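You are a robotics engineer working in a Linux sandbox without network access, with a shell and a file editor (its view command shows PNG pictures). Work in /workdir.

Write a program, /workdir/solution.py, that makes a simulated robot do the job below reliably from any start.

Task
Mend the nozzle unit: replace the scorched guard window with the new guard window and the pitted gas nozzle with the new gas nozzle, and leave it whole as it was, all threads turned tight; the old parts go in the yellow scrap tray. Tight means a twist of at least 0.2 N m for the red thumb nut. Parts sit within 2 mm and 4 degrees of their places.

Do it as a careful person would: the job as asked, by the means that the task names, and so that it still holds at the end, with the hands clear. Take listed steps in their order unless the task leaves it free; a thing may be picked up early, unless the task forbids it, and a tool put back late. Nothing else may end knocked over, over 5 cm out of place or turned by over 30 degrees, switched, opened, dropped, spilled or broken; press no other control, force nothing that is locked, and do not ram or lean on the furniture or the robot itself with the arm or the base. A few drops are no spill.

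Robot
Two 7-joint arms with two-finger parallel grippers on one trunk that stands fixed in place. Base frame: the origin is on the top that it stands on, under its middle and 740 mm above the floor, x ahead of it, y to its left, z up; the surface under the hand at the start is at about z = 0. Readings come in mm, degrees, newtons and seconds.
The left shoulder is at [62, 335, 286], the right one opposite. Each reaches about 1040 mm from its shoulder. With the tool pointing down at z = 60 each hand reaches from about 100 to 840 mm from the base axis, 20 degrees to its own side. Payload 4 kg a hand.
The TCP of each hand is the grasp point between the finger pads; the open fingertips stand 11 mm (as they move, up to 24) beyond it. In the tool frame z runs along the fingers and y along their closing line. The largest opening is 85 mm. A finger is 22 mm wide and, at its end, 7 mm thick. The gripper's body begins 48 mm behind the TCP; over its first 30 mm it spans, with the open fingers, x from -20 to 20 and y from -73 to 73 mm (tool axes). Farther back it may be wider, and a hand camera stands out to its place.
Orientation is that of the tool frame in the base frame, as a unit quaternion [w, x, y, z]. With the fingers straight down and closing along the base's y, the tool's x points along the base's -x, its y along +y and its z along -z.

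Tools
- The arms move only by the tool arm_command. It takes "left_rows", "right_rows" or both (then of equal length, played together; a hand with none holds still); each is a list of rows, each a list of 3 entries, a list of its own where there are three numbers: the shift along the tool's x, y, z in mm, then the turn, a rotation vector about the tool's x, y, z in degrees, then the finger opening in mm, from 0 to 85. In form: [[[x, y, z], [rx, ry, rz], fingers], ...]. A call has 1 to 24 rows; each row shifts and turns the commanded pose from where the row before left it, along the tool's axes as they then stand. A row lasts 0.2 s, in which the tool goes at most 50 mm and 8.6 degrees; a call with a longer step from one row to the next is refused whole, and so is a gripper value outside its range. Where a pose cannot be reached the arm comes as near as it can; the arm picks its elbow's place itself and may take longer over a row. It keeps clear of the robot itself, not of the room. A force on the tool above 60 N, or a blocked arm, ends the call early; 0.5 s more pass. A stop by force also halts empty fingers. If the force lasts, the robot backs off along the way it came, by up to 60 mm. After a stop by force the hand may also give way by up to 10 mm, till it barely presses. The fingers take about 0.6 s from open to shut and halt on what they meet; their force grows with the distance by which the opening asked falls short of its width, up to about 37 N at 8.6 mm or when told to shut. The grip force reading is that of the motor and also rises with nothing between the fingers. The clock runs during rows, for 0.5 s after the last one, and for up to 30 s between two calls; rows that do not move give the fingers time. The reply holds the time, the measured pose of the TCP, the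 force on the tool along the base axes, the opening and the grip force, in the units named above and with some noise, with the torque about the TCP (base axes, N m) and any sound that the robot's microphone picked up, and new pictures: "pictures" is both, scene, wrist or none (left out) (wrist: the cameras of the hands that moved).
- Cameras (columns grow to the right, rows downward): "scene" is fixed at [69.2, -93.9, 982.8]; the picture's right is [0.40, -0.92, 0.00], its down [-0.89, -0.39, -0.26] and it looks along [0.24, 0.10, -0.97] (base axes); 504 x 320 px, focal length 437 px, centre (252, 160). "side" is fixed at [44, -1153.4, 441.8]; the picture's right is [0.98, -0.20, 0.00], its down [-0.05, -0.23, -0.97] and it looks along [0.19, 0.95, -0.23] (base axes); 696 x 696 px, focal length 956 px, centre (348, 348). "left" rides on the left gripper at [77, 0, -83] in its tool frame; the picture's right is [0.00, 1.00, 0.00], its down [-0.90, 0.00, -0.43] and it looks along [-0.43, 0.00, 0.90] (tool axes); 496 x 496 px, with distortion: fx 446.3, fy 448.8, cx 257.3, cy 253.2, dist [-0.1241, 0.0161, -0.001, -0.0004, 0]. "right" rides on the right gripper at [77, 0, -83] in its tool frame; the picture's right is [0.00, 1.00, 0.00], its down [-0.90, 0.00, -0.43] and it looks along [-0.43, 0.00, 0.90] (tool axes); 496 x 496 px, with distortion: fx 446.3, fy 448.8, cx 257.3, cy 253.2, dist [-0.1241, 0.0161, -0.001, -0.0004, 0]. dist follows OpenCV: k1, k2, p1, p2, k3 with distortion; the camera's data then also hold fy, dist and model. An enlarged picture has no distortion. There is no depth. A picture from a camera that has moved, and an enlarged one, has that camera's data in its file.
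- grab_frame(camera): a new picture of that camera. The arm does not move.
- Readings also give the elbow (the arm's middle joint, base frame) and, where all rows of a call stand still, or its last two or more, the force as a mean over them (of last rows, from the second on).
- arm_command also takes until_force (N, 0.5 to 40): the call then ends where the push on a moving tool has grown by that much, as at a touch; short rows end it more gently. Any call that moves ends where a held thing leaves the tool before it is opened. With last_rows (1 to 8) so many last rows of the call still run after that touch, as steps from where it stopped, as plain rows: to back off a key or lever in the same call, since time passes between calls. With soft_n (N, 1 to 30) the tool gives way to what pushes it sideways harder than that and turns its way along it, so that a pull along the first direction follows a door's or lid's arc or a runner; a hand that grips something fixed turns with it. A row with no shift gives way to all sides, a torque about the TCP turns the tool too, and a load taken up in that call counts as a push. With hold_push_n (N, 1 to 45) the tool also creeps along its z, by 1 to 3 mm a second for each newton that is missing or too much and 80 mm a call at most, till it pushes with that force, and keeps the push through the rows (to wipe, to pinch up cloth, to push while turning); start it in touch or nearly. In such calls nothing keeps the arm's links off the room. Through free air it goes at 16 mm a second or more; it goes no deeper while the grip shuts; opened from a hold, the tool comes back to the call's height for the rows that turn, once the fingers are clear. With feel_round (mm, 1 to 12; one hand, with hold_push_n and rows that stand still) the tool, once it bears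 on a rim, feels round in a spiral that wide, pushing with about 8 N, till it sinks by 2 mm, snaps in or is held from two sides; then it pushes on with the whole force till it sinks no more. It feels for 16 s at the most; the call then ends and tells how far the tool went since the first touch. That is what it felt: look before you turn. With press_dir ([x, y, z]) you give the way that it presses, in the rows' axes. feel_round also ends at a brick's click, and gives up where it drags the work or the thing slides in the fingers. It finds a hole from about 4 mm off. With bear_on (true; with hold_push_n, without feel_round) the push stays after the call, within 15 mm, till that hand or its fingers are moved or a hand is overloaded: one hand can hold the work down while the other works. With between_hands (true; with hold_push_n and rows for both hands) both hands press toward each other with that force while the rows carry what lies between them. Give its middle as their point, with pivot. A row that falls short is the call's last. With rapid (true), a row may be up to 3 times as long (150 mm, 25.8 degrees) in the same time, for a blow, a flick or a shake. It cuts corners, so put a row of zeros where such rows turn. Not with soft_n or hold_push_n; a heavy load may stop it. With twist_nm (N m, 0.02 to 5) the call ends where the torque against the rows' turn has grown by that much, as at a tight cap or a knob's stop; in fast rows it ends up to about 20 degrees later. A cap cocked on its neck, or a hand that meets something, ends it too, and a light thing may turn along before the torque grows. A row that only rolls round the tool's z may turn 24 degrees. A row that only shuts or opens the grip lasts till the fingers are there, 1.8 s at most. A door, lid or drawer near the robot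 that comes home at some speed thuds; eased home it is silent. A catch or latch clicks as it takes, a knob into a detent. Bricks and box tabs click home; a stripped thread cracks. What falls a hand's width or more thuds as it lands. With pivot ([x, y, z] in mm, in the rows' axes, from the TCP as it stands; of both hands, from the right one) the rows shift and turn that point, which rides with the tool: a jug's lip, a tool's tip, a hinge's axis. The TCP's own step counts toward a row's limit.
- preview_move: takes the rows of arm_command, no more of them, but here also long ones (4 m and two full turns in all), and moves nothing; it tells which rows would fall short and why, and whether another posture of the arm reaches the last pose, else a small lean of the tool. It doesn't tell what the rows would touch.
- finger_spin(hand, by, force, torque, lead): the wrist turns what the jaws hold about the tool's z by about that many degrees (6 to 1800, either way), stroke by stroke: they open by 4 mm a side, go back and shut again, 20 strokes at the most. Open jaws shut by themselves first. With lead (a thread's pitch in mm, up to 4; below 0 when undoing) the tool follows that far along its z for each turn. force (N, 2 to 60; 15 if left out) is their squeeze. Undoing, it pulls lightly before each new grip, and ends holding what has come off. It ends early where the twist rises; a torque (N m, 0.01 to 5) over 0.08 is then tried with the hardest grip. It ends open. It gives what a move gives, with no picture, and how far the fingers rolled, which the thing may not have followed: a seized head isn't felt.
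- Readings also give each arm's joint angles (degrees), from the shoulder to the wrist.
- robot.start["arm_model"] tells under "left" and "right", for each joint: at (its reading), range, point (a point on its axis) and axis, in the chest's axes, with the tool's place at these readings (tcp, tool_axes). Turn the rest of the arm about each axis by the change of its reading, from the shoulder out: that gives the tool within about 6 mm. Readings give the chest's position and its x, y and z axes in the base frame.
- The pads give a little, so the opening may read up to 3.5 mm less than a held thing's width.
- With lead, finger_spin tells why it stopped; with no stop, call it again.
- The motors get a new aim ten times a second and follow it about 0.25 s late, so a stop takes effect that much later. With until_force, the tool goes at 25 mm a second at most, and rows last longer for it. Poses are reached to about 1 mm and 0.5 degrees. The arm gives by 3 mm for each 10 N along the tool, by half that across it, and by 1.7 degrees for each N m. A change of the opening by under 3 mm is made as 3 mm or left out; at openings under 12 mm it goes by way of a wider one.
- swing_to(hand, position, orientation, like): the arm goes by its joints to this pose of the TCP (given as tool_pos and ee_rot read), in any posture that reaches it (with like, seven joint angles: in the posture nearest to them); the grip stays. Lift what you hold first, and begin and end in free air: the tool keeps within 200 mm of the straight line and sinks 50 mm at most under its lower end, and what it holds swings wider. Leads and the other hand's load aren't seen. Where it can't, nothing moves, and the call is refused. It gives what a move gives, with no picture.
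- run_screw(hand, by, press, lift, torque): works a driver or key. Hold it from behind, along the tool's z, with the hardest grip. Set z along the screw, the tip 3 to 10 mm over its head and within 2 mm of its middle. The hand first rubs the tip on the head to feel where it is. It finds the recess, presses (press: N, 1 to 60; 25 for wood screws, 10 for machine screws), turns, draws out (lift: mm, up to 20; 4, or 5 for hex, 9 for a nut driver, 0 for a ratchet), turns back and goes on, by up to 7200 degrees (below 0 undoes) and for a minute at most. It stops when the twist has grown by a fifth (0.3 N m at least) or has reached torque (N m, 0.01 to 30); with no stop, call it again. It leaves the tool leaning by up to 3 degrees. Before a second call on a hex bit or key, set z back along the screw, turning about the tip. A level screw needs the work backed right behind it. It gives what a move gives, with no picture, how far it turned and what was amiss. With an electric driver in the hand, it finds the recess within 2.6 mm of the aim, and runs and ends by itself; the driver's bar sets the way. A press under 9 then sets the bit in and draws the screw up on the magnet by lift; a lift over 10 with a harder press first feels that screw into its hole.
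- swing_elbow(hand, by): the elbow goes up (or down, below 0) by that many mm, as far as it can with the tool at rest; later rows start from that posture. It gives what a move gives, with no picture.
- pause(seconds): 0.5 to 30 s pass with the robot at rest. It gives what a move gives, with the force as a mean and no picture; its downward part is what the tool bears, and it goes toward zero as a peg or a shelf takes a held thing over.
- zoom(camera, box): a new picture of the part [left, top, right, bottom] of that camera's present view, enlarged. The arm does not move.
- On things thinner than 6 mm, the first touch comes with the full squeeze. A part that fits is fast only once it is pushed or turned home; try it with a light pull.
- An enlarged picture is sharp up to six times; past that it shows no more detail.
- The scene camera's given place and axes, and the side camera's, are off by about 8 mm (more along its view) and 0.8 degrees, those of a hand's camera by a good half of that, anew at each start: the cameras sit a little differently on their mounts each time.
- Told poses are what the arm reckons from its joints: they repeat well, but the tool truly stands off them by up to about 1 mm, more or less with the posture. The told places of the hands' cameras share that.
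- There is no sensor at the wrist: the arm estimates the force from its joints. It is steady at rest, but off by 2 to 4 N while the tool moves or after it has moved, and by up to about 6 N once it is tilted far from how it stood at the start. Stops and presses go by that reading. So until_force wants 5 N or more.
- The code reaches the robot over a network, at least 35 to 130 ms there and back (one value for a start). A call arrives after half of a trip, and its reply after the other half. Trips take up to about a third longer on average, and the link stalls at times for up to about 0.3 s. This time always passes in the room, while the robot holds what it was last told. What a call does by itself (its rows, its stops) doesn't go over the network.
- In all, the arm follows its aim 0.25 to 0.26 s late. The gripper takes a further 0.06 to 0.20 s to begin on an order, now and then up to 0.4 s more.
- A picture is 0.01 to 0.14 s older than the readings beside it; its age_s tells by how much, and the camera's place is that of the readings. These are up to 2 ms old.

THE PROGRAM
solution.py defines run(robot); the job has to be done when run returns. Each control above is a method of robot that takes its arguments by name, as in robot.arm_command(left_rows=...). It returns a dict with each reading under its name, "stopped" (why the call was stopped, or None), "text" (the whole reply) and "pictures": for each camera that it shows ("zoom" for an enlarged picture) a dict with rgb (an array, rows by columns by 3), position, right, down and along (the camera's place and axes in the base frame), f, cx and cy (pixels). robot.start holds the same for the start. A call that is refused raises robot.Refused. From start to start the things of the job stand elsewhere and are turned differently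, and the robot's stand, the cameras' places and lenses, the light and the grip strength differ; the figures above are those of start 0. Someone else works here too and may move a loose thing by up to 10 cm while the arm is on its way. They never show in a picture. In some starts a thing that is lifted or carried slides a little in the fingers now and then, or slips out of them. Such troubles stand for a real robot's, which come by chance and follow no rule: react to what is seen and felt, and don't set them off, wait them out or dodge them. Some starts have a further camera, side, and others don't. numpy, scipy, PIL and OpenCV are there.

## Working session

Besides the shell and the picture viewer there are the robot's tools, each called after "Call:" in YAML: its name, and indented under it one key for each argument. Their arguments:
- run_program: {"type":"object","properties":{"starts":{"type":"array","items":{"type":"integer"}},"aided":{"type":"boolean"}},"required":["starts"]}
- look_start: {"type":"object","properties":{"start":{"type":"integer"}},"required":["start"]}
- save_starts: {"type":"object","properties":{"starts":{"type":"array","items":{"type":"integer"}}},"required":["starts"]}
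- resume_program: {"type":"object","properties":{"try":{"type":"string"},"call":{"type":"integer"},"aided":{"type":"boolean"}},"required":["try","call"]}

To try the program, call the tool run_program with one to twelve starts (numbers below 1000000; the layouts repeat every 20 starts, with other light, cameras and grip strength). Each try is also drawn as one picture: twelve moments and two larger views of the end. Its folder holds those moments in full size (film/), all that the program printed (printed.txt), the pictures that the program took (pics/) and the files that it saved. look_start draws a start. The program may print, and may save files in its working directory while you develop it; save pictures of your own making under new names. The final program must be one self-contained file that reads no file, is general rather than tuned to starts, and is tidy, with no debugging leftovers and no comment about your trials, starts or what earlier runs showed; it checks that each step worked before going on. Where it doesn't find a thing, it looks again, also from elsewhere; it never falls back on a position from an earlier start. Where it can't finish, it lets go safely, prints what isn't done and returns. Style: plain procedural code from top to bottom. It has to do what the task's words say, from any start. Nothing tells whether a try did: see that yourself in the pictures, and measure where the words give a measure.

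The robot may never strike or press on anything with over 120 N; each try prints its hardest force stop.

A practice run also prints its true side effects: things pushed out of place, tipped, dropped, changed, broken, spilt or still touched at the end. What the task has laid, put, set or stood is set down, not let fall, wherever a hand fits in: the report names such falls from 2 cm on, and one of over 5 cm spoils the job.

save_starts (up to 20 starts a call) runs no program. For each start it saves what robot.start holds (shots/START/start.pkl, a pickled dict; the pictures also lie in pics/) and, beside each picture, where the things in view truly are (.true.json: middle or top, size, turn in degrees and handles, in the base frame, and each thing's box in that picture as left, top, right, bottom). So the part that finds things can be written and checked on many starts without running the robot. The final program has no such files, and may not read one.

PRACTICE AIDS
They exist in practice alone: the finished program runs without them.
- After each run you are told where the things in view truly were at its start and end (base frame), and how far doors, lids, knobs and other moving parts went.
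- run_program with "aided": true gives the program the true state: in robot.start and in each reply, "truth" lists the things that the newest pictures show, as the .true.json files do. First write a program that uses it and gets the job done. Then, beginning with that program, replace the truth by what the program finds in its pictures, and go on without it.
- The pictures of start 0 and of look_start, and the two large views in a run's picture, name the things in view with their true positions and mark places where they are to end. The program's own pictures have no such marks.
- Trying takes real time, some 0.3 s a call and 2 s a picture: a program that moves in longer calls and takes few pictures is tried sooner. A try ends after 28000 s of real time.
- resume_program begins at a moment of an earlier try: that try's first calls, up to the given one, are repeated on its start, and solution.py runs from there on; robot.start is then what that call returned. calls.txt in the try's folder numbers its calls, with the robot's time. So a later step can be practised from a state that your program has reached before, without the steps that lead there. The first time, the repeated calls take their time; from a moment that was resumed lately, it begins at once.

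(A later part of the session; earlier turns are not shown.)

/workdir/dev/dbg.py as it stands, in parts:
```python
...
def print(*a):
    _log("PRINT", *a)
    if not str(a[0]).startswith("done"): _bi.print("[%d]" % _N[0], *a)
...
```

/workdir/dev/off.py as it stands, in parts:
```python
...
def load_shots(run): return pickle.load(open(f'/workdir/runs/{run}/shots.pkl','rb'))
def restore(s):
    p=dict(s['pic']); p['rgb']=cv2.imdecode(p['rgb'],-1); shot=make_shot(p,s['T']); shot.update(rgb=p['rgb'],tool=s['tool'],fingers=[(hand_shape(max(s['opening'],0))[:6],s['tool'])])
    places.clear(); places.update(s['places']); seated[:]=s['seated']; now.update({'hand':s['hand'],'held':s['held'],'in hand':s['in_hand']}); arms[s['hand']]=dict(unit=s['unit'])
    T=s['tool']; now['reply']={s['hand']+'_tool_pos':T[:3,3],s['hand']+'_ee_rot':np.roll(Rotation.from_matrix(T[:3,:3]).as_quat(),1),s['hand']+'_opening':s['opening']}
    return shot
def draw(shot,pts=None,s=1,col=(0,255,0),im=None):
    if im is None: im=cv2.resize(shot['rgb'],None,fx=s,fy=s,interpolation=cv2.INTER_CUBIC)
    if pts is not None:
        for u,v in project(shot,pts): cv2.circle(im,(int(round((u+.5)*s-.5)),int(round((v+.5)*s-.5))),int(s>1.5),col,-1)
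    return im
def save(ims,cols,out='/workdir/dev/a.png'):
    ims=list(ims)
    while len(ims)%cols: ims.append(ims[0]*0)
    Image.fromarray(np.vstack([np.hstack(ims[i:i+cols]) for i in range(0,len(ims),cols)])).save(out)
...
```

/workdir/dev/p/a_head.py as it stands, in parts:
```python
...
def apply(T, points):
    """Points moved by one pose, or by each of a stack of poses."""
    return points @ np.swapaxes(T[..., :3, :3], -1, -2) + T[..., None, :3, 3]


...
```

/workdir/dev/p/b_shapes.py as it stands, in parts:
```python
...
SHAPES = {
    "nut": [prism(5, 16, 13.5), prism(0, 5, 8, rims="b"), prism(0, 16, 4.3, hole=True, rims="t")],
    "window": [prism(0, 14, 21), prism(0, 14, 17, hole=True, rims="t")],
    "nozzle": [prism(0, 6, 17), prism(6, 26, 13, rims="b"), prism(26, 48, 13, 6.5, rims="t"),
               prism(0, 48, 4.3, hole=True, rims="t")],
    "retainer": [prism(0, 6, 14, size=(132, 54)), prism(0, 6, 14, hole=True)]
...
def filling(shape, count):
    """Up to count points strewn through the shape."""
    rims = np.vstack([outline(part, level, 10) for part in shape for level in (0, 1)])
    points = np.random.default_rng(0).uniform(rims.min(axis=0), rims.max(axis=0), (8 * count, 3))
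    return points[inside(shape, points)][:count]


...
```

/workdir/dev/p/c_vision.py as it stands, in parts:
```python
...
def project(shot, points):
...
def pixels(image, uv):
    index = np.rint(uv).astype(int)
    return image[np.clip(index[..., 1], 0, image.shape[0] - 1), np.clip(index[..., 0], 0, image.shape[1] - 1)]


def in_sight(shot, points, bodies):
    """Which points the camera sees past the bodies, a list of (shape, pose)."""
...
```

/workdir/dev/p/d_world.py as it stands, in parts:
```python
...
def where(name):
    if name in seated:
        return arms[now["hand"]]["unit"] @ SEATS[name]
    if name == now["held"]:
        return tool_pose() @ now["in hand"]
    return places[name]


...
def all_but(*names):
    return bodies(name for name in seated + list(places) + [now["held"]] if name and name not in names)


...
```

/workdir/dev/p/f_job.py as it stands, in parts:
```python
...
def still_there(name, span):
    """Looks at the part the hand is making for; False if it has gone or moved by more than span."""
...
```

View /workdir/runs/009_start0/film.png

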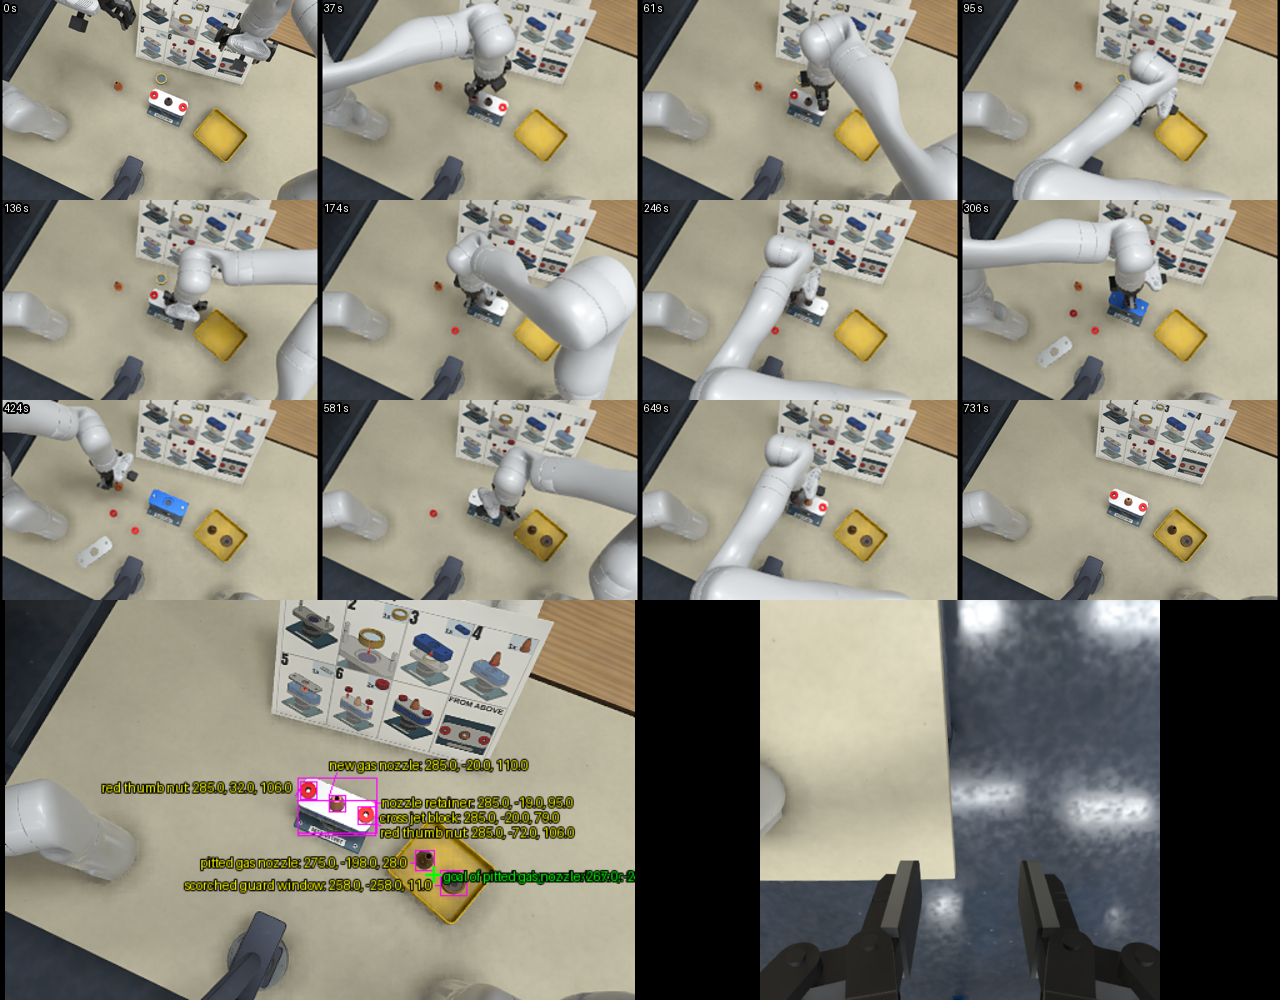

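```bash
cd /workdir && cat > dev/lg.sh <<'E'
#!/bin/bash
# usage: lg.sh run from to  -- compact log
awk -v a=$2 -v b=$3 '$1>=a && $1<=b' runs/$1/log.txt | grep -v -E "travel <.*True|still_there.*True|remeasure_unit|-> (park|bring|hover|lower_onto True|approach True|pick True|set_down True)|pictures| park$|swing_elb|plan_grips|PRINT done" | sed -E 's/arm_comma //; s/ +/ /g; s/cpu [0-9.]+//; s/\x27//g; s/STOP stopped in row ([0-9]+) \((left|right) hand\): the force on the tool changed by as much.*/TOUCH\1/; s/ (-?179\.[0-9]|-?180\.0)>/>/g; s/until_force/uf/; s/^ ?([0-9]+) [0-9.]+/\1/' | cut -c1-${4:-170}
E
chmod +x dev/lg.sh; dev/lg.sh 009_start0 153 330 | grep -v -E "\* . [0-9]+ <" 
```

```text
154 measure shot retainer -> (<35.2 155.8 0.0|150.4 0.0 -0.0>,1.87) ERR [ 0.2 -0.2 0. ] yaw 0.4 tilt 0 raw 0.87 
154 bring old nozzle tray
154 pick old nozzle tray 0
154 approach old nozzle left <0.0 -0.0 33.8|-150.0 0.0>
166 * L 10 {uf: 9} <285.1 -20.7 119.6|-60.0 0.0> o 44.9 F [ 1.1 -1. 1.1] Tz 0.08 j7 6 
168 take old nozzle <0.0 -0.0 33.8|-150.0 0.0> -> None <0.1 0.0 34.1|-150.0 0.0> 
169 set_down old nozzle tray
169 hover old nozzle tray
172 measure shot old nozzle -> (<273.6 -198.1 66.5|51.9 -0.0 0.1>,1.82) ERR [-0.3 -1.2 0.5] yaw 0.0 tilt 0 raw 0.87 
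172 measure_held shot -> True <0.1 -0.1 33.5|-150.0 -0.1> 
172 measure shot tray -> (<268.5 -227.5 -0.0|71.8 0.0 0.0>,1.64) ERR [ 1.5 1.5 -0. ] yaw -0.2 tilt 0 raw 0.64 
172 measure shot tray -> (<261.5 -248.1 -0.0|71.5 0.0 -0.0>,1.76) ERR [ -5.5 -19.1 -0. ] yaw -0.5 tilt 0 raw 0.76 
172 measure shot tray -> (None,0) raw 0.42 
172 measure shot tray -> (None,0) raw 0.16 
172 spot shot tray -> True <268.5 -227.5 -0.0|71.8 0.0 0.0>ERR [ 1.5 1.5 -0. ] yaw -0.2 tilt 0 
172 lower_onto <274.3 -198.1 4.0|51.6 -0.0 -0.0>
173 * L 11 {uf: 9} <274.7 -198.2 46.8|-98.6 0.2> o 25.5 F [ 2. -0.6 -0.1] Tz -0.04 j7 28 
174 * L 5 {uf: 6} <274.9 -198.5 38.4|-98.6 -0.3> o 25.5 F [ 0.5 -1.3 2.4] Tz 0.01 j7 27 TOUCH5
177 measure shot old nozzle -> (<275.0 -198.0 4.0|51.4 -0.0 -0.0>,1.80) ERR [ 0. -0. 0.] yaw 0.0 tilt 0 raw 0.86 
177 bring block aside
177 pick block aside 0
177 approach block left <-0.0 -0.0 26.2|180.0 0.0>
184 * L 6 {uf: 9} <284.1 -20.9 92.8|-89.9 -0.2> o 68.9 F [-0.4 -0.5 1. ] Tz -0.06 j7 30 
186 take block <-0.0 -0.0 26.2|180.0 0.0> -> None <-0.1 -0.0 26.9|180.0 0.0> 
187 set_down block aside
187 hover block aside
190 measure shot block -> (<134.0 -119.8 24.5|59.9 -0.3 0.2>,1.72) ERR [-0. -0.9 -0.5] yaw -0.1 tilt 1 raw 0.74 
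190 measure_held shot -> True <-0.2 -0.2 27.1|-179.9 -0.2> 
190 lower_onto <134.9 -120.8 0.0|60.0 0.0 0.0>
191 * L 3 {uf: 9} <134.9 -120.4 37.0|-120.1 -0.1> o 53.9 F [ 0.5 -0.7 -2.5] Tz 0.21 j7 29 
192 * L 5 {uf: 6} <135.1 -122.3 27.0|-120.1 -0.5> o 53.9 F [ 1.2 -1.8 -1.6] Tz 0.05 j7 30 TOUCH5
195 measure shot block -> (<135.2 -121.9 -0.0|59.9 0.0 0.0>,1.85) ERR [ 0.2 -0.9 -0. ] yaw -0.1 tilt 0 raw 0.85 
195 bring old window tray
195 pick old window tray 0
195 approach old window left <-0.0 -0.0 27.7|150.0 0.0>
202 * L 4 {uf: 9} <285.4 -21.0 89.6|-120.1 0.1> o 55.7 F [ 0.6 -1.3 1.7] Tz 0.02 j7 54 
204 take old window <-0.0 -0.0 27.7|150.0 0.0> -> None <-0.0 0.0 28.3|150.0 0.0> 
205 set_down old window tray
205 hover old window tray
208 measure shot old window -> (<260.0 -257.5 64.0|92.1 0.1 -0.1>,1.86) ERR [ 0. 0.5 -1. ] yaw 0.0 tilt 1 raw 0.86 
208 measure_held shot -> True <-0.7 0.4 29.2|150.0 0.2> 
208 measure shot tray -> (<267.5 -229.7 -0.0|71.9 0.0 -0.0>,1.75) ERR [ 0.5 -0.7 -0. ] yaw -0.1 tilt 0 raw 0.84 
208 measure shot tray -> (None,0) raw 0.22 
208 measure shot tray -> (None,0) raw 0.17 
208 measure shot tray -> (<289.1 -236.8 -0.0|71.9 0.0 -0.0>,1.27) ERR [22.1 -7.8 -0. ] yaw -0.1 tilt 0 raw 0.46 
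208 spot shot tray -> True <267.5 -229.7 -0.0|71.9 0.0 -0.0>ERR [ 0.5 -0.7 -0. ] yaw -0.1 tilt 0 
208 lower_onto <258.5 -257.9 4.0|91.8 0.0 0.0>
209 * L 10 {uf: 9} <258.3 -258.2 42.5|-118.0 0.1> o 41.6 F [ 0.6 -0.3 1.4] Tz 0.06 j7 40 
210 * L 5 {uf: 6} <258.7 -259.6 33.1|-118.5 0.3> o 41.6 F [ 1.1 -0.4 1.6] Tz -0.01 j7 41 TOUCH5
213 measure shot old window -> (<257.9 -258.5 4.0|91.5 -0.0 -0.0>,1.93) ERR [-0.1 -0.5 0. ] yaw 0.0 tilt 0 raw 0.93 
213 bring new window unit
213 pick new window unit 0
213 approach new window left <0.0 -0.0 27.7|-120.0 0.0>
217 measure shot new window -> (<378.8 47.6 -0.0|0.0 0.0 -0.0>,1.86) ERR [ 0.8 -0.4 -0. ] yaw 0.0 tilt 0 raw 0.95 
219 measure shot new window -> (<378.7 47.5 0.0|0.0 0.0 -0.0>,1.81) ERR [ 0.7 -0.5 0. ] yaw 0.0 tilt 0 raw 0.95 
220 * L 4 {uf: 9} <379.2 47.3 27.9|-120.3 -0.1> o 56.1 F [-0.2 -1. 1.6] Tz 0.01 j7 65 
221 measure shot new window -> (<378.6 47.5 -0.0|0.0 0.0 -0.0>,1.75) ERR [ 0.6 -0.5 -0. ] yaw 0.0 tilt 0 raw 0.90 
222 take new window <0.0 -0.0 27.7|-120.0 0.0> -> None <0.1 0.2 27.8|-120.0 0.0> 
223 insert new window
223 line_up new window
223 hover new window unit
226 measure shot new window -> (<285.1 -20.3 77.1|0.4 0.2 -0.3>,1.23) ERR [ 0.1 -0.3 -0.9] yaw 0.0 tilt 0 raw 0.82 
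226 measure_held shot -> True <0.0 0.1 28.2|-120.0 0.1> 
227 * L 2 {uf: 9} <285.2 -20.2 97.8|-120.3 -0.1> o 42.0 F [ 0.6 -1.1 1.1] Tz 0.13 j7 52 
227 -> line_up <285.3 -20.3 62.0|0.1 -0.0 -0.0> 
228 * L 3 {uf: 10} <285.6 -20.3 90.0|-120.3 -0.1> o 42.0 F [0. 0.1 7.9] Tz -0.08 j7 52 
231 measure shot new window -> (<285.1 -20.3 61.0|90.1 -0.4 -0.7>,1.50) ERR [-0. -0.4 -1. ] yaw 0.0 tilt 0 raw 0.80 
231 back_in_seat shot new window -> True 
231 -> insert True 
231 bring block unit
231 pick block unit 0
231 approach block left <-0.0 -0.0 26.2|180.0 0.0>
235 measure shot block -> (<135.5 -122.0 -0.0|59.9 0.0 0.0>,1.85) ERR [ 0.5 -1. -0. ] yaw -0.1 tilt 0 raw 0.87 
237 measure shot block -> (<135.4 -121.8 -0.0|59.9 -0.0 0.0>,1.78) ERR [ 0.4 -0.8 -0. ] yaw -0.1 tilt 0 raw 0.80 
238 * L 6 {uf: 9} <135.1 -121.5 26.1|-119.9 0.0> o 68.4 F [ 1. -0.7 0.7] Tz 0.09 j7 25 
239 measure shot block -> (<135.3 -121.7 0.0|59.9 0.0 0.0>,1.72) ERR [ 0.3 -0.7 0. ] yaw -0.1 tilt 0 raw 0.74 
240 take block <-0.0 -0.0 26.2|180.0 0.0> -> None <-0.9 -0.0 26.9|180.0 0.0> 
241 insert block
241 line_up block
241 hover block unit
244 measure shot block -> (<285.2 -21.6 117.9|89.9 0.2 0.0>,1.71) ERR [ 0.3 -0.5 -0.1] yaw -0.1 tilt 0 raw 0.73 
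244 measure_held shot -> True <-0.3 -0.2 26.9|-179.9 0.0> 
245 * L 2 {uf: 9} <285.9 -21.3 137.1|-90.0 -0.1> o 53.9 F [ 0.8 -1.3 -3.3] Tz -0.05 j7 27 
245 -> line_up <285.4 -20.5 66.0|90.1 0.0 -0.0> 
246 * L 13 {uf: 10} <285.1 -21.0 92.8|-90.0 -0.1> o 53.9 F [0.5 0.9 0.6] Tz 0.01 j7 26 TOUCH13
249 measure shot block -> (<285.3 -20.5 65.4|90.0 -0.3 -0.6>,1.83) ERR [ 0.2 -0.6 -0.6] yaw -0.0 tilt 0 raw 0.85 
249 back_in_seat shot block -> True 
249 -> insert True 
249 bring new nozzle unit
249 pick new nozzle unit 0
249 approach new nozzle left <0.0 -0.0 33.8|-90.0 0.0>
253 measure shot new nozzle -> (<288.0 183.6 -0.0|-0.0 -0.0 0.0>,1.81) ERR [ 1. -0.4 -0. ] yaw 0.0 tilt 0 raw 0.89 
255 measure shot new nozzle -> (<287.8 183.4 -0.0|-0.0 -0.0 0.0>,1.78) ERR [ 0.8 -0.6 -0. ] yaw 0.0 tilt 0 raw 0.86 
256 * L 10 {uf: 9} <288.1 183.5 33.5|-90.2 -0.0> o 43.6 F [ 1.1 -0.7 1.7] Tz 0.01 j7 48 
257 measure shot new nozzle -> (<287.9 183.4 -0.0|-0.0 -0.0 -0.0>,1.79) ERR [ 0.9 -0.6 -0. ] yaw 0.0 tilt 0 raw 0.85 
258 take new nozzle <0.0 -0.0 33.8|-90.0 0.0> -> None <0.0 -0.1 33.8|-90.0 0.0> 
259 insert new nozzle
259 line_up new nozzle
259 hover new nozzle unit
262 measure shot new nozzle -> (<285.8 -21.2 103.6|0.0 0.1 -0.3>,1.64) ERR [-0.2 -1.1 0.6] yaw 0.0 tilt 0 raw 0.89 
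262 measure_held shot -> True <0.2 0.0 33.9|-90.0 0.1> 
263 * L 2 {uf: 9} <285.9 -20.5 129.5|-90.0 -0.1> o 25.5 F [ 0.2 -1.1 -0.4] Tz 0.07 j7 27 
263 -> line_up <285.3 -20.9 86.0|-0.0 -0.0 -0.0> 
264 * L 4 {uf: 10} <285.6 -20.5 120.2|-90.0 -0.1> o 25.5 F [ 0.5 -0.3 2.3] Tz 0.14 j7 27 TOUCH4
267 measure shot new nozzle -> (None,0) raw 0.97 
267 back_in_seat shot new nozzle -> False 
267 -> insert True 
267 pick new nozzle unit 1
267 approach new nozzle left <0.0 -0.0 33.8|-90.0 0.0>
271 measure shot new nozzle -> (None,0) raw 0.99 
271 spot shot new nozzle -> False <285.4 -20.6 86.3|0.0 0.0 -0.2>ERR [ 0.4 -0.6 0.3] yaw 0.0 tilt 0 
271 spot shot new nozzle -> False <285.4 -20.6 86.3|0.0 0.0 -0.2>ERR [ 0.4 -0.6 0.3] yaw 0.0 tilt 0 
272 find new nozzle
272 look_over (285.39,-20.63,0) 240
275 -> look_over shot 
275 measure shot new nozzle -> (<285.4 -20.9 87.1|90.0 0.3 -0.0>,1.54) ERR [ 0.4 -0.8 1.1] yaw 0.0 tilt 0 raw 0.93 
275 back_in_seat shot new nozzle -> True 
275 -> find None 
275 still_there new nozzle 6 -> False 
275 -> approach False 
275 -> pick False 
275 bring retainer unit
275 pick retainer unit 0
275 approach retainer right <0.0 0.0 21.4|0.0 0.0>
284 measure shot retainer -> (<35.3 155.8 -0.0|150.4 0.0 0.0>,1.87) ERR [ 0.3 -0.2 -0. ] yaw 0.4 tilt 0 raw 0.88 
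286 measure shot retainer -> (<35.1 155.9 0.0|150.5 0.0 0.0>,1.94) ERR [ 0.1 -0.1 0. ] yaw 0.5 tilt 0 raw 0.96 
287 * R 3 {uf: 9} <34.9 155.9 21.6|150.6 -0.1> o 68.4 F [0. 1.4 3.2] Tz 0.11 j7 14 
288 measure shot retainer -> (<35.0 155.8 0.0|150.4 0.0 0.0>,1.94) ERR [-0. -0.2 0. ] yaw 0.4 tilt 0 raw 0.95 
289 take retainer <0.0 0.0 21.4|0.0 0.0> -> None <0.1 0.0 21.8|0.0 0.0> 
290 insert retainer
290 line_up retainer
290 hover retainer unit
293 measure shot retainer -> (<283.5 -21.4 146.7|90.1 0.3 -0.1>,1.90) ERR [ 0.5 -0.4 -0.3] yaw 0.1 tilt 0 raw 0.91 
293 measure_held shot -> True <0.2 0.0 21.7|0.1 -0.4> 
294 * R 3 {uf: 9} <286.0 -19.4 159.9|90.0 -0.4> o 53.9 F [0.9 0.9 0.9] Tz 0.12 j7 5 
294 -> line_up <285.3 -20.0 92.0|90.2 0.0 -0.0> 
295 * R 13 {uf: 10} <285.6 -19.4 113.9|90.0 -0.3> o 53.9 F [-0.1 0.3 3.7] Tz 0.09 j7 0 TOUCH13
298 measure shot retainer -> (<285.3 -19.9 91.2|90.1 0.7 -0.0>,1.96) ERR [ 0.3 -0.8 -0.8] yaw 0.1 tilt 0 raw 0.98 
298 back_in_seat shot retainer -> True 
298 -> insert True 
298 bring first nut unit
298 pick first nut unit 0
298 approach first nut right <0.0 0.0 27.0|-80.0 0.0>
302 measure shot first nut -> (<161.5 54.7 0.0|160.1 0.0 0.0>,1.89) ERR [ 0.5 -0.3 0. ] yaw 0.0 tilt 0 raw 0.91 
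304 measure shot first nut -> (<161.3 54.8 0.0|160.1 0.0 0.0>,1.88) ERR [ 0.3 -0.2 0. ] yaw 0.0 tilt 0 raw 0.88 
305 * R 5 {uf: 9} <160.9 54.7 26.9|80.2 0.1> o 37.6 F [0.9 1.8 3.2] Tz 0.02 j7 -36 
306 measure shot first nut -> (<161.5 54.8 0.0|160.1 0.0 0.0>,1.81) ERR [ 0.5 -0.2 0. ] yaw 0.0 tilt 0 raw 0.81 
307 take first nut <0.0 0.0 27.0|-80.0 0.0> -> None <-0.0 0.1 27.1|-80.0 0.0> 
308 screw_on first nut
308 line_up first nut
308 hover first nut unit
311 measure shot first nut -> (<283.7 -71.5 119.1|-90.9 -0.3 0.1>,1.90) ERR [-0.3 -0.4 1.1] yaw 0.0 tilt 1 raw 0.92 
311 measure_held shot -> True <-0.1 0.6 26.2|-80.0 -0.1> 
312 * R 3 {uf: 9} <286.5 -71.8 135.7|-171.1 0.0> o 27.9 F [0.4 0.6 2.3] Tz -0.04 j7 82 
312 -> line_up <285.1 -71.8 98.0|-91.1 -0.0 -0.0> 
313 * R 5 {uf: 6} <285.9 -72.1 131.9|-171.1 0.0> o 27.5 F [ 1. -0.4 3.1] Tz 0.09 j7 82 TOUCH4
314 * R 12 {hold_push_n: 5} <285.4 -71.3 130.8|-91.1 0.3> o 27.5 F [-3.4 1.2 3.4] Tz 0.09 j7 -141 
316 on_thread -> True 
```

```bash
cd /workdir && n=$(grep "screw_on second" runs/009_start1/log.txt | head -1 | awk '{print $1}'); dev/lg.sh 009_start1 $n 520 | awk '/\* / && !/\{/ {printf "%s:%s z%s o%s Tz%s j%s | ", $1,$4,$7,$10,$(NF-2),$NF; next} {print}' | sed -E 's/\|-?[0-9.]+ o/ o/g'
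```

```text
414:2 z42.3 o27.9 Tz0.01 j-60 | 414 screw_on second nut
414 line_up second nut
414 hover second nut unit
416:24 z143.1 o27.9 Tz-0.22 j89 | 417:7 z144.3 o27.9 Tz-0.19 j132 | 418 measure shot second nut -> (<333.1 82.2 118.2|15.8 -0.2 -0.1>,1.95) ERR [-1. 0.2 1.2] yaw 0.0 tilt 0 raw 0.95 
418 measure_held shot -> True <0.2 -0.0 26.5|-180.0 -0.0> 
419 * R 3 {uf: 9} <335.2 81.9 136.0|-163.3 -0.3> o 27.9 F [-0.8 -0.8 1.7] Tz -0.07 j7 133 
419 -> line_up <334.7 82.2 98.0|16.3 0.0 0.0> 
420 * R 5 {uf: 6} <334.8 82.4 134.8|-163.3 -0.1> o 27.9 F [-1.5 1. 2.1] Tz -0.47 j7 133 TOUCH3
421 * R 12 {hold_push_n: 5} <335.1 81.9 130.9|-83.4 0.2> o 27.9 F [-4.4 -3.2 5.6] Tz -0.03 j7 -107 
422:1 z131.0 o27.9 Tz-0.05 j-107 | 423:1 z130.9 o27.9 Tz-0.02 j-107 | 423 on_thread -> True 
424:1 z131.0 o38.4 Tz-0.06 j-107 | 425:1 z130.9 o35.4 Tz-0.04 j-107 | 426:12 z128.4 o35.4 Tz-0.27 j99 | 427:1 z128.3 o27.2 Tz-0.25 j99 | 428:12 z127.1 o27.2 Tz-0.06 j-97 | 429:1 z127.3 o36.0 Tz-0.03 j-98 | 430:12 z131.5 o36.0 Tz-0.02 j95 | 431:1 z131.1 o27.9 Tz0.09 j95 | 432:12 z129.7 o27.9 Tz-0.14 j-97 | 433:1 z129.9 o36.4 Tz-0.25 j-97 | 434:12 z129.7 o36.4 Tz-0.04 j97 | 435:1 z130.0 o27.5 Tz0.02 j97 | 436:12 z128.8 o27.5 Tz-0.06 j-94 | 437:1 z128.9 o36.4 Tz-0.11 j-94 | 438:12 z128.4 o36.4 Tz-0.15 j96 | 439:1 z128.3 o27.9 Tz-0.03 j96 | 440:12 z127.3 o27.9 Tz-0.18 j-94 | 441:1 z127.5 o36.4 Tz-0.10 j-94 | 442:12 z128.3 o36.4 Tz-0.06 j98 | 443:1 z127.9 o27.5 Tz-0.04 j98 | 444:2 z127.5 o27.5 Tz-0.10 j71 | 445:2 z127.2 o27.5 Tz-0.14 j46 | 446:2 z127.1 o27.5 Tz-0.10 j22 | 447:2 z127.0 o27.5 Tz-0.17 j-6 | 448:2 z126.8 o27.5 Tz-0.10 j-44 | 449:2 z126.6 o27.5 Tz0.05 j-87 | 450:1 z126.8 o36.0 Tz0.06 j-87 | 451:12 z127.1 o36.0 Tz-0.09 j96 | 452:1 z126.3 o27.9 Tz-0.04 j96 | 453:2 z125.9 o27.9 Tz-0.04 j68 | 454:2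 z125.6 o27.9 Tz0.07 j42 | 455:2 z125.6 o27.9 Tz0.01 j18 | 456:2 z125.1 o27.9 Tz-0.11 j-8 | 457:2 z125.3 o27.9 Tz-0.01 j-42 | 458:2 z125.0 o27.5 Tz0.10 j-85 | 459:1 z125.4 o36.0 Tz-0.07 j-86 | 460:12 z125.3 o36.0 Tz-0.31 j97 | 461:1 z125.0 o27.9 Tz-0.18 j97 | 462:2 z123.0 o27.5 Tz0.03 j69 | 463:2 z122.7 o27.5 Tz0.17 j45 | 464:2 z122.9 o27.5 Tz-0.05 j20 | 465:2 z123.0 o27.2 Tz0.35 j-6 | 466:2 z122.9 o27.2 Tz0.22 j-42 | 467:2 z123.0 o27.5 Tz0.32 j-85 | 468:1 z123.8 o36.0 Tz-0.08 j-86 | 469:12 z124.8 o36.0 Tz-0.06 j98 | 470:1 z125.0 o27.9 Tz-0.13 j98 | 471:2 z122.9 o27.5 Tz-0.01 j70 | 472:2 z123.1 o27.5 Tz0.04 j46 | 473:2 z123.4 o27.5 Tz0.13 j22 | 474:2 z125.8 o27.5 Tz0.09 j-6 | 475:2 z127.5 o27.5 Tz0.22 j-44 | 476:2 z128.0 o27.2 Tz0.07 j-87 | 477:1 z124.6 o36.4 Tz-0.08 j-87 | 478:12 z125.1 o36.4 Tz-0.03 j98 | 479:1 z125.0 o27.9 Tz-0.07 j98 | 480:2 z122.9 o27.9 Tz0.24 j71 | 481:2 z122.7 o27.5 Tz0.03 j46 | 482:2 z122.9 o27.5 Tz-0.24 j21 | 483:2 z124.4 o27.5 Tz0.15 j-5 | 484:2 z127.1 o27.5 Tz0.27 j-44 | 485:2 z128.0 o27.5 Tz0.08 j-87 | 486:1 z124.5 o36.4 Tz-0.07 j-87 | 487:12 z124.7 o36.4 Tz-0.22 j98 | 488:1 z124.5 o27.9 Tz-0.24 j98 | 489:2 z122.7 o27.9 Tz0.07 j71 | 490:2 z122.7 o27.5 Tz0.01 j46 | 491:2 z123.0 o27.5 Tz0.01 j22 | 492:2 z123.1 o27.5 Tz0.04 j-5 | 493:2 z122.8 o27.5 Tz0.15 j-44 | 494:2 z123.0 o27.5 Tz0.16 j-87 | 495:1 z125.1 o36.0 Tz-0.05 j-87 | 496:12 z125.2 o36.0 Tz-0.25 j98 | 497:1 z125.2 o27.9 Tz-0.19 j98 | 498:2 z122.8 o27.9 Tz0.09 j71 | 499:2 z122.8 o27.9 Tz0.00 j46 | 500:2 z122.9 o27.5 Tz-0.13 j21 | 501:2 z123.9 o27.5 Tz0.04 j-5 | 502:2 z122.8 o27.5 Tz0.18 j-43 | 503:2 z123.6 o27.5 Tz0.15 j-87 | 504:1 z121.5 o36.0 Tz-0.15 j-87 | 505:12 z128.0 o36.0 Tz-0.21 j98 | 506:1 z128.1 o27.9 Tz-0.20 j98 | 507:2 z127.1 o27.9 Tz-0.02 j71 | 508:2 z127.4 o27.9 Tz0.28 j46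 | 509:2 z128.3 o27.9 Tz-0.13 j22 | 510:2 z129.0 o27.9 Tz0.04 j-5 | 511:2 z128.8 o27.5 Tz0.12 j-44 | 512:2 z128.8 o27.5 Tz0.07 j-88 | 513:1 z128.7 o38.4 Tz-0.10 j-88 | 513 PRINT stopped: the second nut does not get tight
513 PRINT not done: second nut to unit
515:24 z349.9 o38.4 Tz-0.10 j60 | 516:5 z379.7 o38.4 Tz-0.06 j80 | 
```

```bash
cd /workdir && grep -l finger_spin runs/00[1-7]*/calls.txt; grep -h -i -E "spin|rolled" runs/00[1-4]_start0/printed.txt | cut -c1-420 | head -30; grep -n finger_spin dev/*.py | cut -c1-220
```

```text
runs/003_start0/calls.txt
runs/004_start0/calls.txt
runs/006_start100/calls.txt
runs/006_start120/calls.txt
runs/006_start140/calls.txt
runs/006_start160/calls.txt
runs/006_start180/calls.txt
runs/006_start200/calls.txt
runs/006_start220/calls.txt
runs/006_start240/calls.txt
runs/006_start260/calls.txt
runs/006_start280/calls.txt
runs/006_start60/calls.txt
runs/006_start80/calls.txt
   TEXT: fingers rolled: -360.0 | strokes: 3
[spin] t=48.0 right p=[285.1 -71.7 126.3] hd=-89.68 z=[ 0.41 -0.08] F=[0.6, 1.2, 1.5] T=[-0.13, 0.0, 0.07] op=41.1 ff=0.0 q=[0.8, 44.3, -75.3, 119.5, 52.1, 59.7, 166.8] el=[350.0, -336.0, 591.0] stop=None
dict_keys(['stopped', 'text', 't', 'left_tool_pos', 'left_ee_rot', 'left_force', 'left_mean force', 'left_wrist_torque', 'left_opening', 'left_finger_force', 'left_joint angles', 'left_elbow', 'right_tool_pos', 'right_ee_rot', 'right_force', 'right_mean force', 'right_wrist_torque', 'right_opening', 'right_finger_force', 'right_joint angles', 'right_elbow', 'chest position', 'chest axes', 'fingers rolled', 'strokes',
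   TEXT: fingers rolled: -730.0 | strokes: 5
[spin] t=117.3 right p=[285.5 -72.8 128.9] hd=-79.86 z=[0.07 0.09] F=[0.8, 0.5, 1.6] T=[-0.05, 0.05, 0.08] op=41.1 ff=0.1 q=[-0.9, 48.3, -80.5, 119.4, 55.0, 64.2, 173.4] el=[369.9, -346.1, 570.0] stop=None
   TEXT: fingers rolled: -720.0 | strokes: 5
[spin] t=187.8 right p=[285.5 -72.1 131.1] hd=-80.02 z=[-0.59  0.19] F=[0.8, 1.2, 0.7] T=[-0.15, -0.01, 0.0] op=41.1 ff=0.0 q=[-1.7, 51.3, -83.7, 118.7, 56.2, 67.6, 172.1] el=[384.1, -351.2, 554.0] stop=None
   TEXT: fingers rolled: -180.0 | strokes: 2 | stopped: it has come off its thread and is still held
[spin] t=206.9 right p=[285.4 -72.  136.9] hd=-80.02 z=[-0.73  0.02] F=[1.0, 0.9, 0.9] T=[-0.27, -0.02, 0.09] op=27.3 ff=36.8 q=[-2.0, 52.9, -86.4, 118.1, 56.8, 70.5, 171.0] el=[391.0, -352.9, 545.0] stop=it has come off its thread and is still held
dev/e1.py:20:    r=call('finger_spin',hand=h,by=-360,force=25,lead=-1.25); show(h,'spin'); print(r.keys())
dev/e1.py:22:    r=call('finger_spin',hand=h,by=-1800,force=25,lead=-1.25); show(h,'spin')
dev/e2.py:8:    r=call('finger_spin',hand=h,by=-1800,force=25,lead=-1.25); show(h,'spin'); truth(r)
dev/e2.py:12:        r=call('finger_spin',hand=h,by=-1800,force=25,lead=-1.25); show(h,'spin'); truth(r)
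dev/e4.py:67:    r=call('finger_spin',hand=h,by=540,force=15,lead=1.25,torque=0.4); t=find('nut',xy); print('   nut',t['centre'],t['yaw'],t['tilt'])
```

```bash
cd /workdir && for s in 0 1 2 3; do echo "== $s"; grep -E "None,0\) +raw|-> (approach|pick|insert|set_down|screw_on) False|feel_round|preview|PRINT [^d]|thud|crack|sound" runs/009_start$s/log.txt | grep -v -E "leaflet|tray" | sed -E 's/ +/ /g' | cut -c1-200; done
```

```text
== 0
267 442.9 measure shot new nozzle -> (None,0) raw 0.97 cpu 0.0
271 445.9 measure shot new nozzle -> (None,0) raw 0.99 cpu 0.0
275 449.4 -> approach False 
275 449.4 -> pick False 
== 1
 33 61.1 measure shot new window -> (None,0) raw 0.42 cpu 0.0
 33 61.1 measure shot new nozzle -> (None,0) raw 0.57 cpu 0.0
167 306.8 -> set_down False 
206 357.7 -> set_down False 
209 361.2 -> set_down False 
232 394.0 -> set_down False 
303 485.2 measure shot retainer -> (None,0) raw 0.02 cpu 0.1
303 485.2 measure shot retainer -> (None,0) raw 0.10 cpu 0.1
303 485.2 measure shot retainer -> (None,0) raw 0.25 cpu 0.0
303 485.2 -> approach False 
303 485.2 -> pick False 
513 851.8 PRINT stopped: the second nut does not get tight
513 851.8 PRINT not done: second nut to unit
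== 2
 35 65.8 measure shot new window -> (None,0) raw 0.20 cpu 0.0
174 326.1 -> set_down False 
282 486.4 measure shot new nozzle -> (None,0) raw 0.98 cpu 0.0
286 489.6 measure shot new nozzle -> (None,0) raw 1.00 cpu 0.0
290 493.1 -> approach False 
290 493.1 -> pick False 
== 3
263 438.6 measure shot new nozzle -> (None,0) raw 0.99 cpu 0.0
281 458.1 measure shot new nozzle -> (None,0) raw 0.96 cpu 0.0
285 462.3 measure shot new nozzle -> (None,0) raw 0.99 cpu 0.0
289 466.8 -> approach False 
289 466.8 -> pick False 
```

```bash
cd /workdir && sed -n 55,80p dev/e4.py | cut -c1-220; grep -h -A1 -E "rolled" runs/006_start*/printed.txt | cut -c1-200 | grep TEXT | sort | uniq -c | sort -rn | head -20; grep -h -E "^\[spin|   nut " runs/006_start100/printed.txt | cut -c1-230 | head; cat > dev/t7.py <<'E'
exec(open('/workdir/dev/off.py').read())
ims=[]
for run,ns in (('009_start0',(267,271,311)),('009_start1',(167,206,303)),('009_start2',(174,282)),('009_start3',(263,))):
    for s in load_shots(run):
        if s['n'] in ns:
            shot=restore(s); im=draw(shot); ims.append(im)
            if 'new nozzle' in places or s['held']=='new nozzle':
                T=where('new nozzle'); P=apply(T,filling(SHAPES['nozzle'],150)); P=P[in_sight(shot,P,all_but('new nozzle')+shot['fingers'])]
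                t=pixels(shot['tint'],project(shot,P))
                if len(P): print(run,s['n'],len(P),np.percentile(t,[20,50,80],axis=0).T.ravel(), np.median(shot['rgb'][pixels(shot['tint'],np.zeros((1,2)))[0,0]<99].reshape(-1,3),axis=0))
save(ims,3)
E
python3 dev/t7.py
```

```text
    send(h,[(p+A(0,0,3.5),a0,0)],'pull'); rose=pose(h)[0][2]-m0[2]; print('   RESULT nut off',off,'rose',rose)
    send(h,[(p,a0,0)],'unpull')
    if rose>1.2:
        move(h,A(*xy,140),a0); move(h,A(*xy,140),a1); move(h,A(*xy,128),step=2,until_force=6,tag='NUT again')
        send(h,turn_way(h,a0,0,0,rate=15),'start',hold_push_n=5); print('   nut',find('nut',xy))
    H['p']=A(*xy,H['p'][2]); g=0 if mode==0 else 22
    for k in range(9):
        send(h,[(H['p'],H['a'],35)]+turn_way(h,a1,0,35),'back')
        if mode==2 and k==5: break
        r=send(h,[(H['p'],H['a'],g)]+turn_way(h,a0,-1.25*(a1-a0)/360,g),f'screw mode {mode}',twist_nm=0.25); t=find('nut',xy); print('   nut',t['centre'],t['yaw'],t['tilt'])
        if r['stopped']: break
    grip(h,35)
    r=call('finger_spin',hand=h,by=540,force=15,lead=1.25,torque=0.4); t=find('nut',xy); print('   nut',t['centre'],t['yaw'],t['tilt'])
    m,M=pose(h); j7=r[h+'_joint angles'][6]; a=head(M); a+=360*round((55+j7-a)/360); H.update(p=m,a=a,R=down(a),op=41); show(h,'spun')
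    move(h,A(*xy,190))
def run(robot):
    init(robot); h='right'
    S['rng']=np.random.default_rng(int(robot.start['pictures']['scene']['rgb'].sum()))
    move('left',A(200,620,400),S['left']['a']+70)
    try:
        job(h)
    finally:
        pickle.dump(S['log'],open('log.pkl','wb')); print('real',time.time()-S['t0'])
def job(h):
    U=A(285,-20); off=lambda: S['rng'].choice([0.0,0.8,1.3,1.8,2.4])
    for a in (180,90,0,-90):
009_start0 267 150 [ 0.29  0.34  0.39 -0.18 -0.    0.11 -0.85 -0.75 -0.65] [173. 168. 148.]
009_start0 271 150 [ 0.28  0.34  0.39 -0.17  0.01  0.13 -0.85 -0.75 -0.64] [175. 170. 150.]
009_start2 282 149 [ 0.3   0.34  0.4  -0.19 -0.01  0.1  -0.81 -0.74 -0.64] [201. 189. 165.]
009_start3 263 150 [ 0.22  0.35  0.42 -0.2  -0.01  0.2  -0.89 -0.74 -0.67] [179. 171. 150.]
```

View /workdir/dev/a.png

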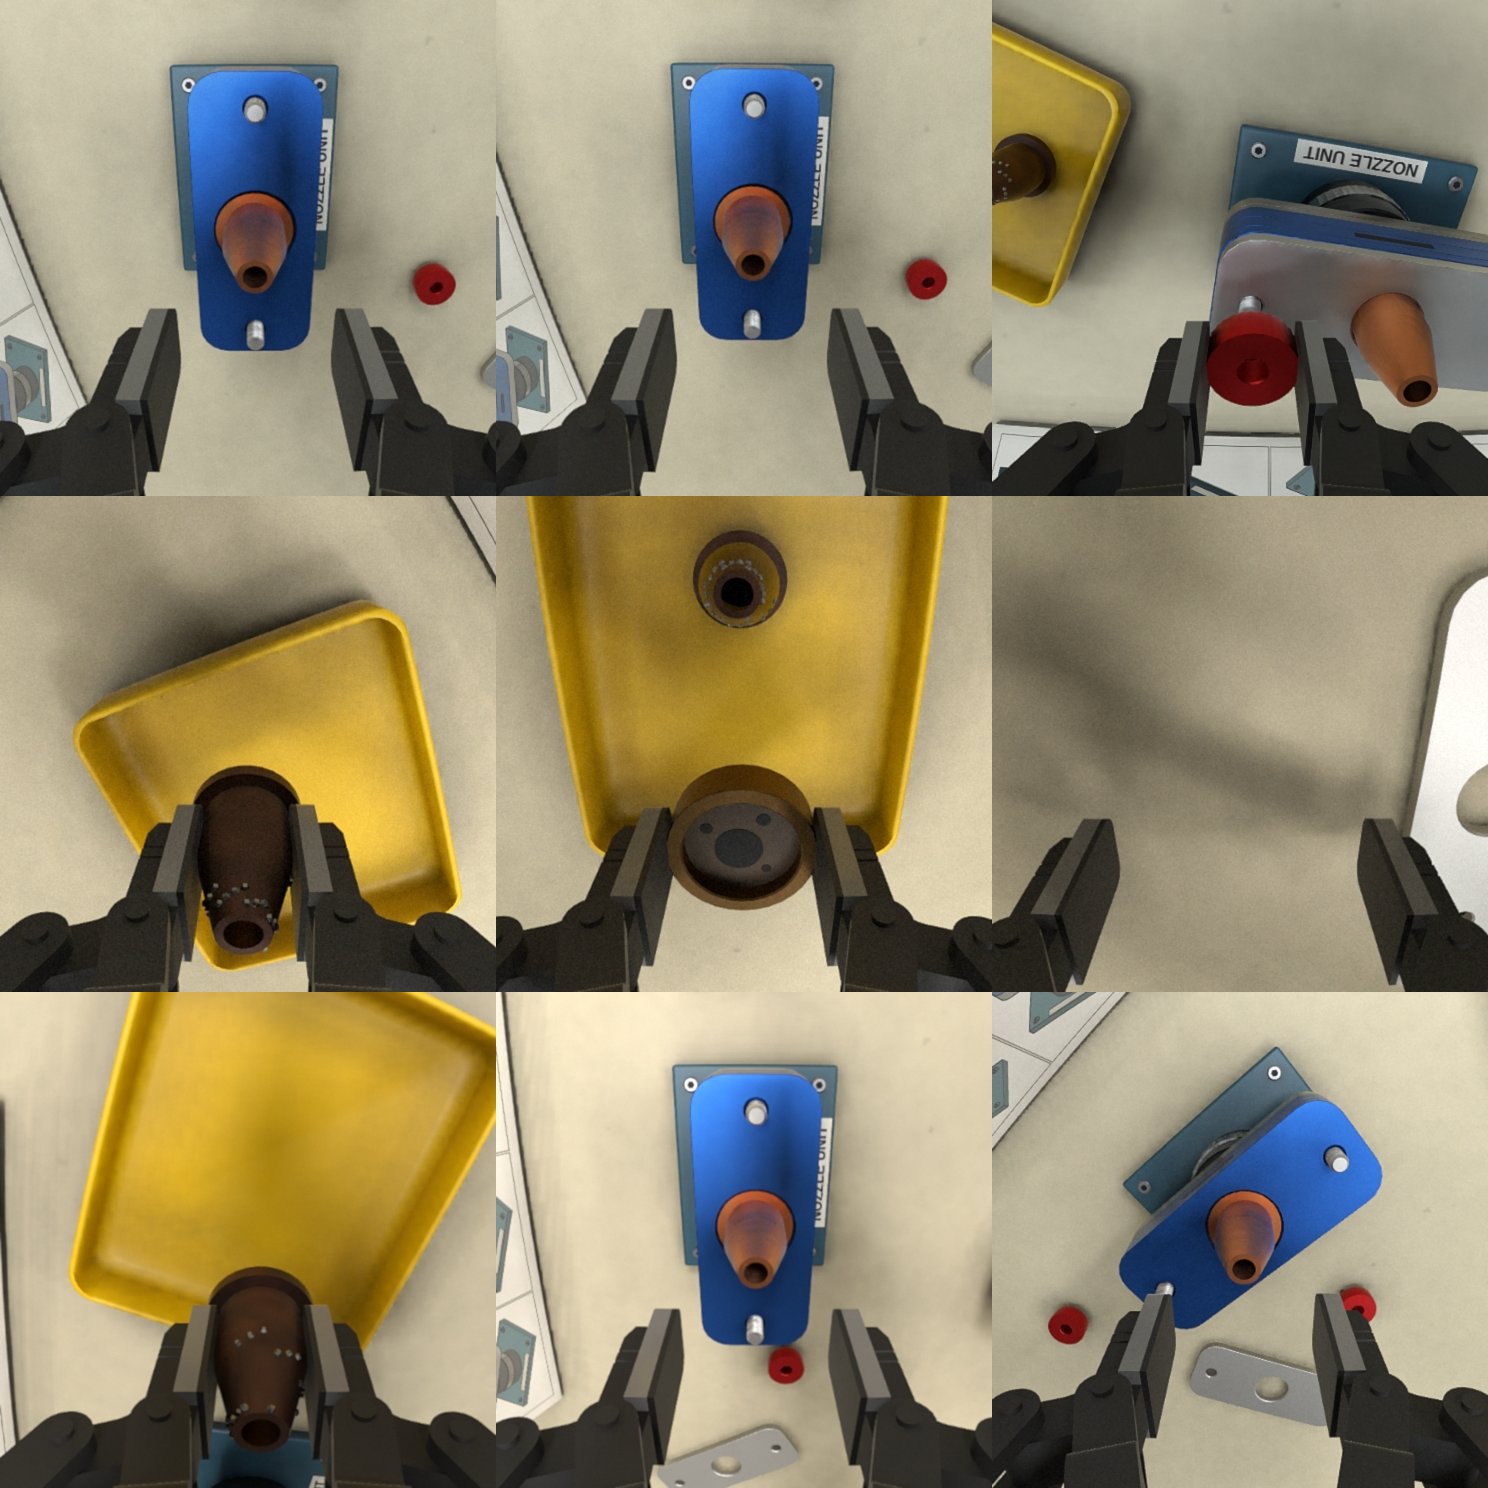

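```bash
cd /workdir && grep -E "shot tray|set_down False" runs/009_start1/log.txt runs/009_start2/log.txt | grep -v "None,0" | sed -E 's/ +/ /g; s/runs.009_//; s/.log.txt//; s/\(<[^>]*>,/(/' | cut -c1-130 | head -60; grep -h -i -E "spin|spun|nut \[" runs/006_start100/printed.txt runs/006_start140/printed.txt runs/006_start60/printed.txt | cut -c1-260 | tail -28
```

```text
start1: 33 61.1 measure shot tray -> (1.92) ERR [-2. 5.1 -0. ] yaw -0.4 tilt 0 raw 0.95 cpu 0.0
start1: 33 61.1 measure shot tray -> (1.40) ERR [16.7 -1. -0. ] yaw 3.7 tilt 0 raw 0.53 cpu 0.0
start1: 33 61.1 measure shot tray -> (1.45) ERR [ 6.8 28.2 -0. ] yaw -0.7 tilt 0 raw 0.64 cpu 0.0
start1: 33 61.1 spot shot tray -> True <370.0 -198.9 -0.0|69.6 0.0 0.0>ERR [-2. 5.1 -0. ] yaw -0.4 tilt 0 cpu 0.3
start1:167 306.8 measure shot tray -> (1.56) ERR [ 1.5 0.7 -0. ] yaw 1.4 tilt 0 raw 0.57 cpu 0.2
start1:167 306.8 spot shot tray -> True <373.5 -203.3 -0.0|71.4 -0.0 -0.0>ERR [ 1.5 0.7 -0. ] yaw 1.4 tilt 0 cpu 0.6
start1:167 306.8 -> set_down False 
start1:170 309.7 measure shot tray -> (1.77) ERR [ 0.4 -0.1 -0. ] yaw 0.1 tilt 0 raw 0.78 cpu 0.1
start1:170 309.7 spot shot tray -> True <372.4 -204.1 -0.0|70.1 0.0 -0.0>ERR [ 0.4 -0.1 -0. ] yaw 0.1 tilt 0 cpu 0.6
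start1:206 357.7 measure shot tray -> (1.27) ERR [-13.2 -36.9 0. ] yaw -0.0 tilt 0 raw 0.46 cpu 0.2
start1:206 357.7 spot shot tray -> True <358.8 -240.9 0.0|70.0 -0.0 0.0>ERR [-13.2 -36.9 0. ] yaw -0.0 tilt 0 cpu 1.0
start1:206 357.7 -> set_down False 
start1:209 361.2 measure shot tray -> (1.31) ERR [-15.9 -44.6 0. ] yaw 0.1 tilt 0 raw 0.47 cpu 0.2
start1:209 361.2 spot shot tray -> True <356.1 -248.6 0.0|70.1 -0.0 0.0>ERR [-15.9 -44.6 0. ] yaw 0.1 tilt 0 cpu 0.7
start1:209 361.2 -> set_down False 
start1:232 394.0 measure shot tray -> (1.60) ERR [ 1. 2. -0.] yaw 0.1 tilt 0 raw 0.60 cpu 0.1
start1:232 394.0 spot shot tray -> True <373.0 -202.0 -0.0|70.1 -0.0 0.0>ERR [ 1. 2. -0.] yaw 0.1 tilt 0 cpu 0.6
start1:232 394.0 -> set_down False 
start1:235 397.0 spot shot tray -> False <373.0 -202.0 -0.0|70.1 -0.0 0.0>ERR [ 1. 2. -0.] yaw 0.1 tilt 0 cpu 0.5
start1:237 399.5 measure shot tray -> (1.96) ERR [-0.2 -0.5 0. ] yaw 0.1 tilt 0 raw 0.96 cpu 0.1
start1:237 399.5 measure shot tray -> (1.42) ERR [-10.9 -30.4 0. ] yaw 0.2 tilt 0 raw 0.53 cpu 0.1
start1:237 399.5 measure shot tray -> (1.67) ERR [10.4 28.7 0. ] yaw 0.2 tilt 0 raw 0.67 cpu 0.1
start1:237 399.5 spot shot tray -> True <371.8 -204.5 0.0|70.1 0.0 0.0>ERR [-0.2 -0.5 0. ] yaw 0.1 tilt 0 cpu 0.5
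start2: 35 65.8 measure shot tray -> (1.80) ERR [-6. 0.8 -0. ] yaw -0.3 tilt 0 raw 0.85 cpu 0.0
start2: 35 65.8 measure shot tray -> (1.43) ERR [-0.5 21.9 -0. ] yaw -1.5 tilt 0 raw 0.58 cpu 0.0
start2: 35 65.8 spot shot tray -> True <252.0 -287.2 -0.0|78.7 0.0 -0.0>ERR [-6. 0.8 -0. ] yaw -0.3 tilt 0 cpu 0.3
start2:174 326.1 measure shot tray -> (1.86) ERR [-0.1 0.1 0. ] yaw -0.5 tilt 0 raw 0.86 cpu 0.1
start2:174 326.1 measure shot tray -> (1.52) ERR [ -5.6 -29.5 0. ] yaw -0.6 tilt 0 raw 0.52 cpu 0.1
start2:174 326.1 spot shot tray -> True <257.9 -287.9 0.0|78.5 0.0 0.0>ERR [-0.1 0.1 0. ] yaw -0.5 tilt 0 cpu 0.7
start2:174 326.1 -> set_down False 
start2:177 329.1 measure shot tray -> (1.88) ERR [ 0.1 -0.3 -0. ] yaw -0.2 tilt 0 raw 0.88 cpu 0.1
start2:177 329.1 measure shot tray -> (1.61) ERR [ -5.9 -28.6 -0. ] yaw -1.1 tilt 0 raw 0.61 cpu 0.1
start2:177 329.1 spot shot tray -> True <258.1 -288.3 -0.0|78.8 -0.0 -0.0>ERR [ 0.1 -0.3 -0. ] yaw -0.2 tilt 0 cpu 0.7
start2:213 375.9 measure shot tray -> (1.60) ERR [-0. 0.2 0. ] yaw -0.2 tilt 0 raw 0.68 cpu 0.2
start2:213 375.9 spot shot tray -> True <258.0 -287.8 0.0|78.8 -0.0 -0.0>ERR [-0. 0.2 0. ] yaw -0.2 tilt 0 cpu 0.8
```

```bash
cd /workdir && ls runs/006_start100 | head; wc runs/006_start100/printed.txt; for s in 100 140 60 180; do f=$(ls runs/006_start$s/*.txt | grep -v -E "calls|printed" | head -1); grep -i -B3 -A3 -E "finger_spin" $f | cut -c1-250 | tail -8; done
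```

```text
calls.txt
film
film.png
log.pkl
out.txt
pics
printed.txt
solution.py
0 0 0 runs/006_start100/printed.txt
```

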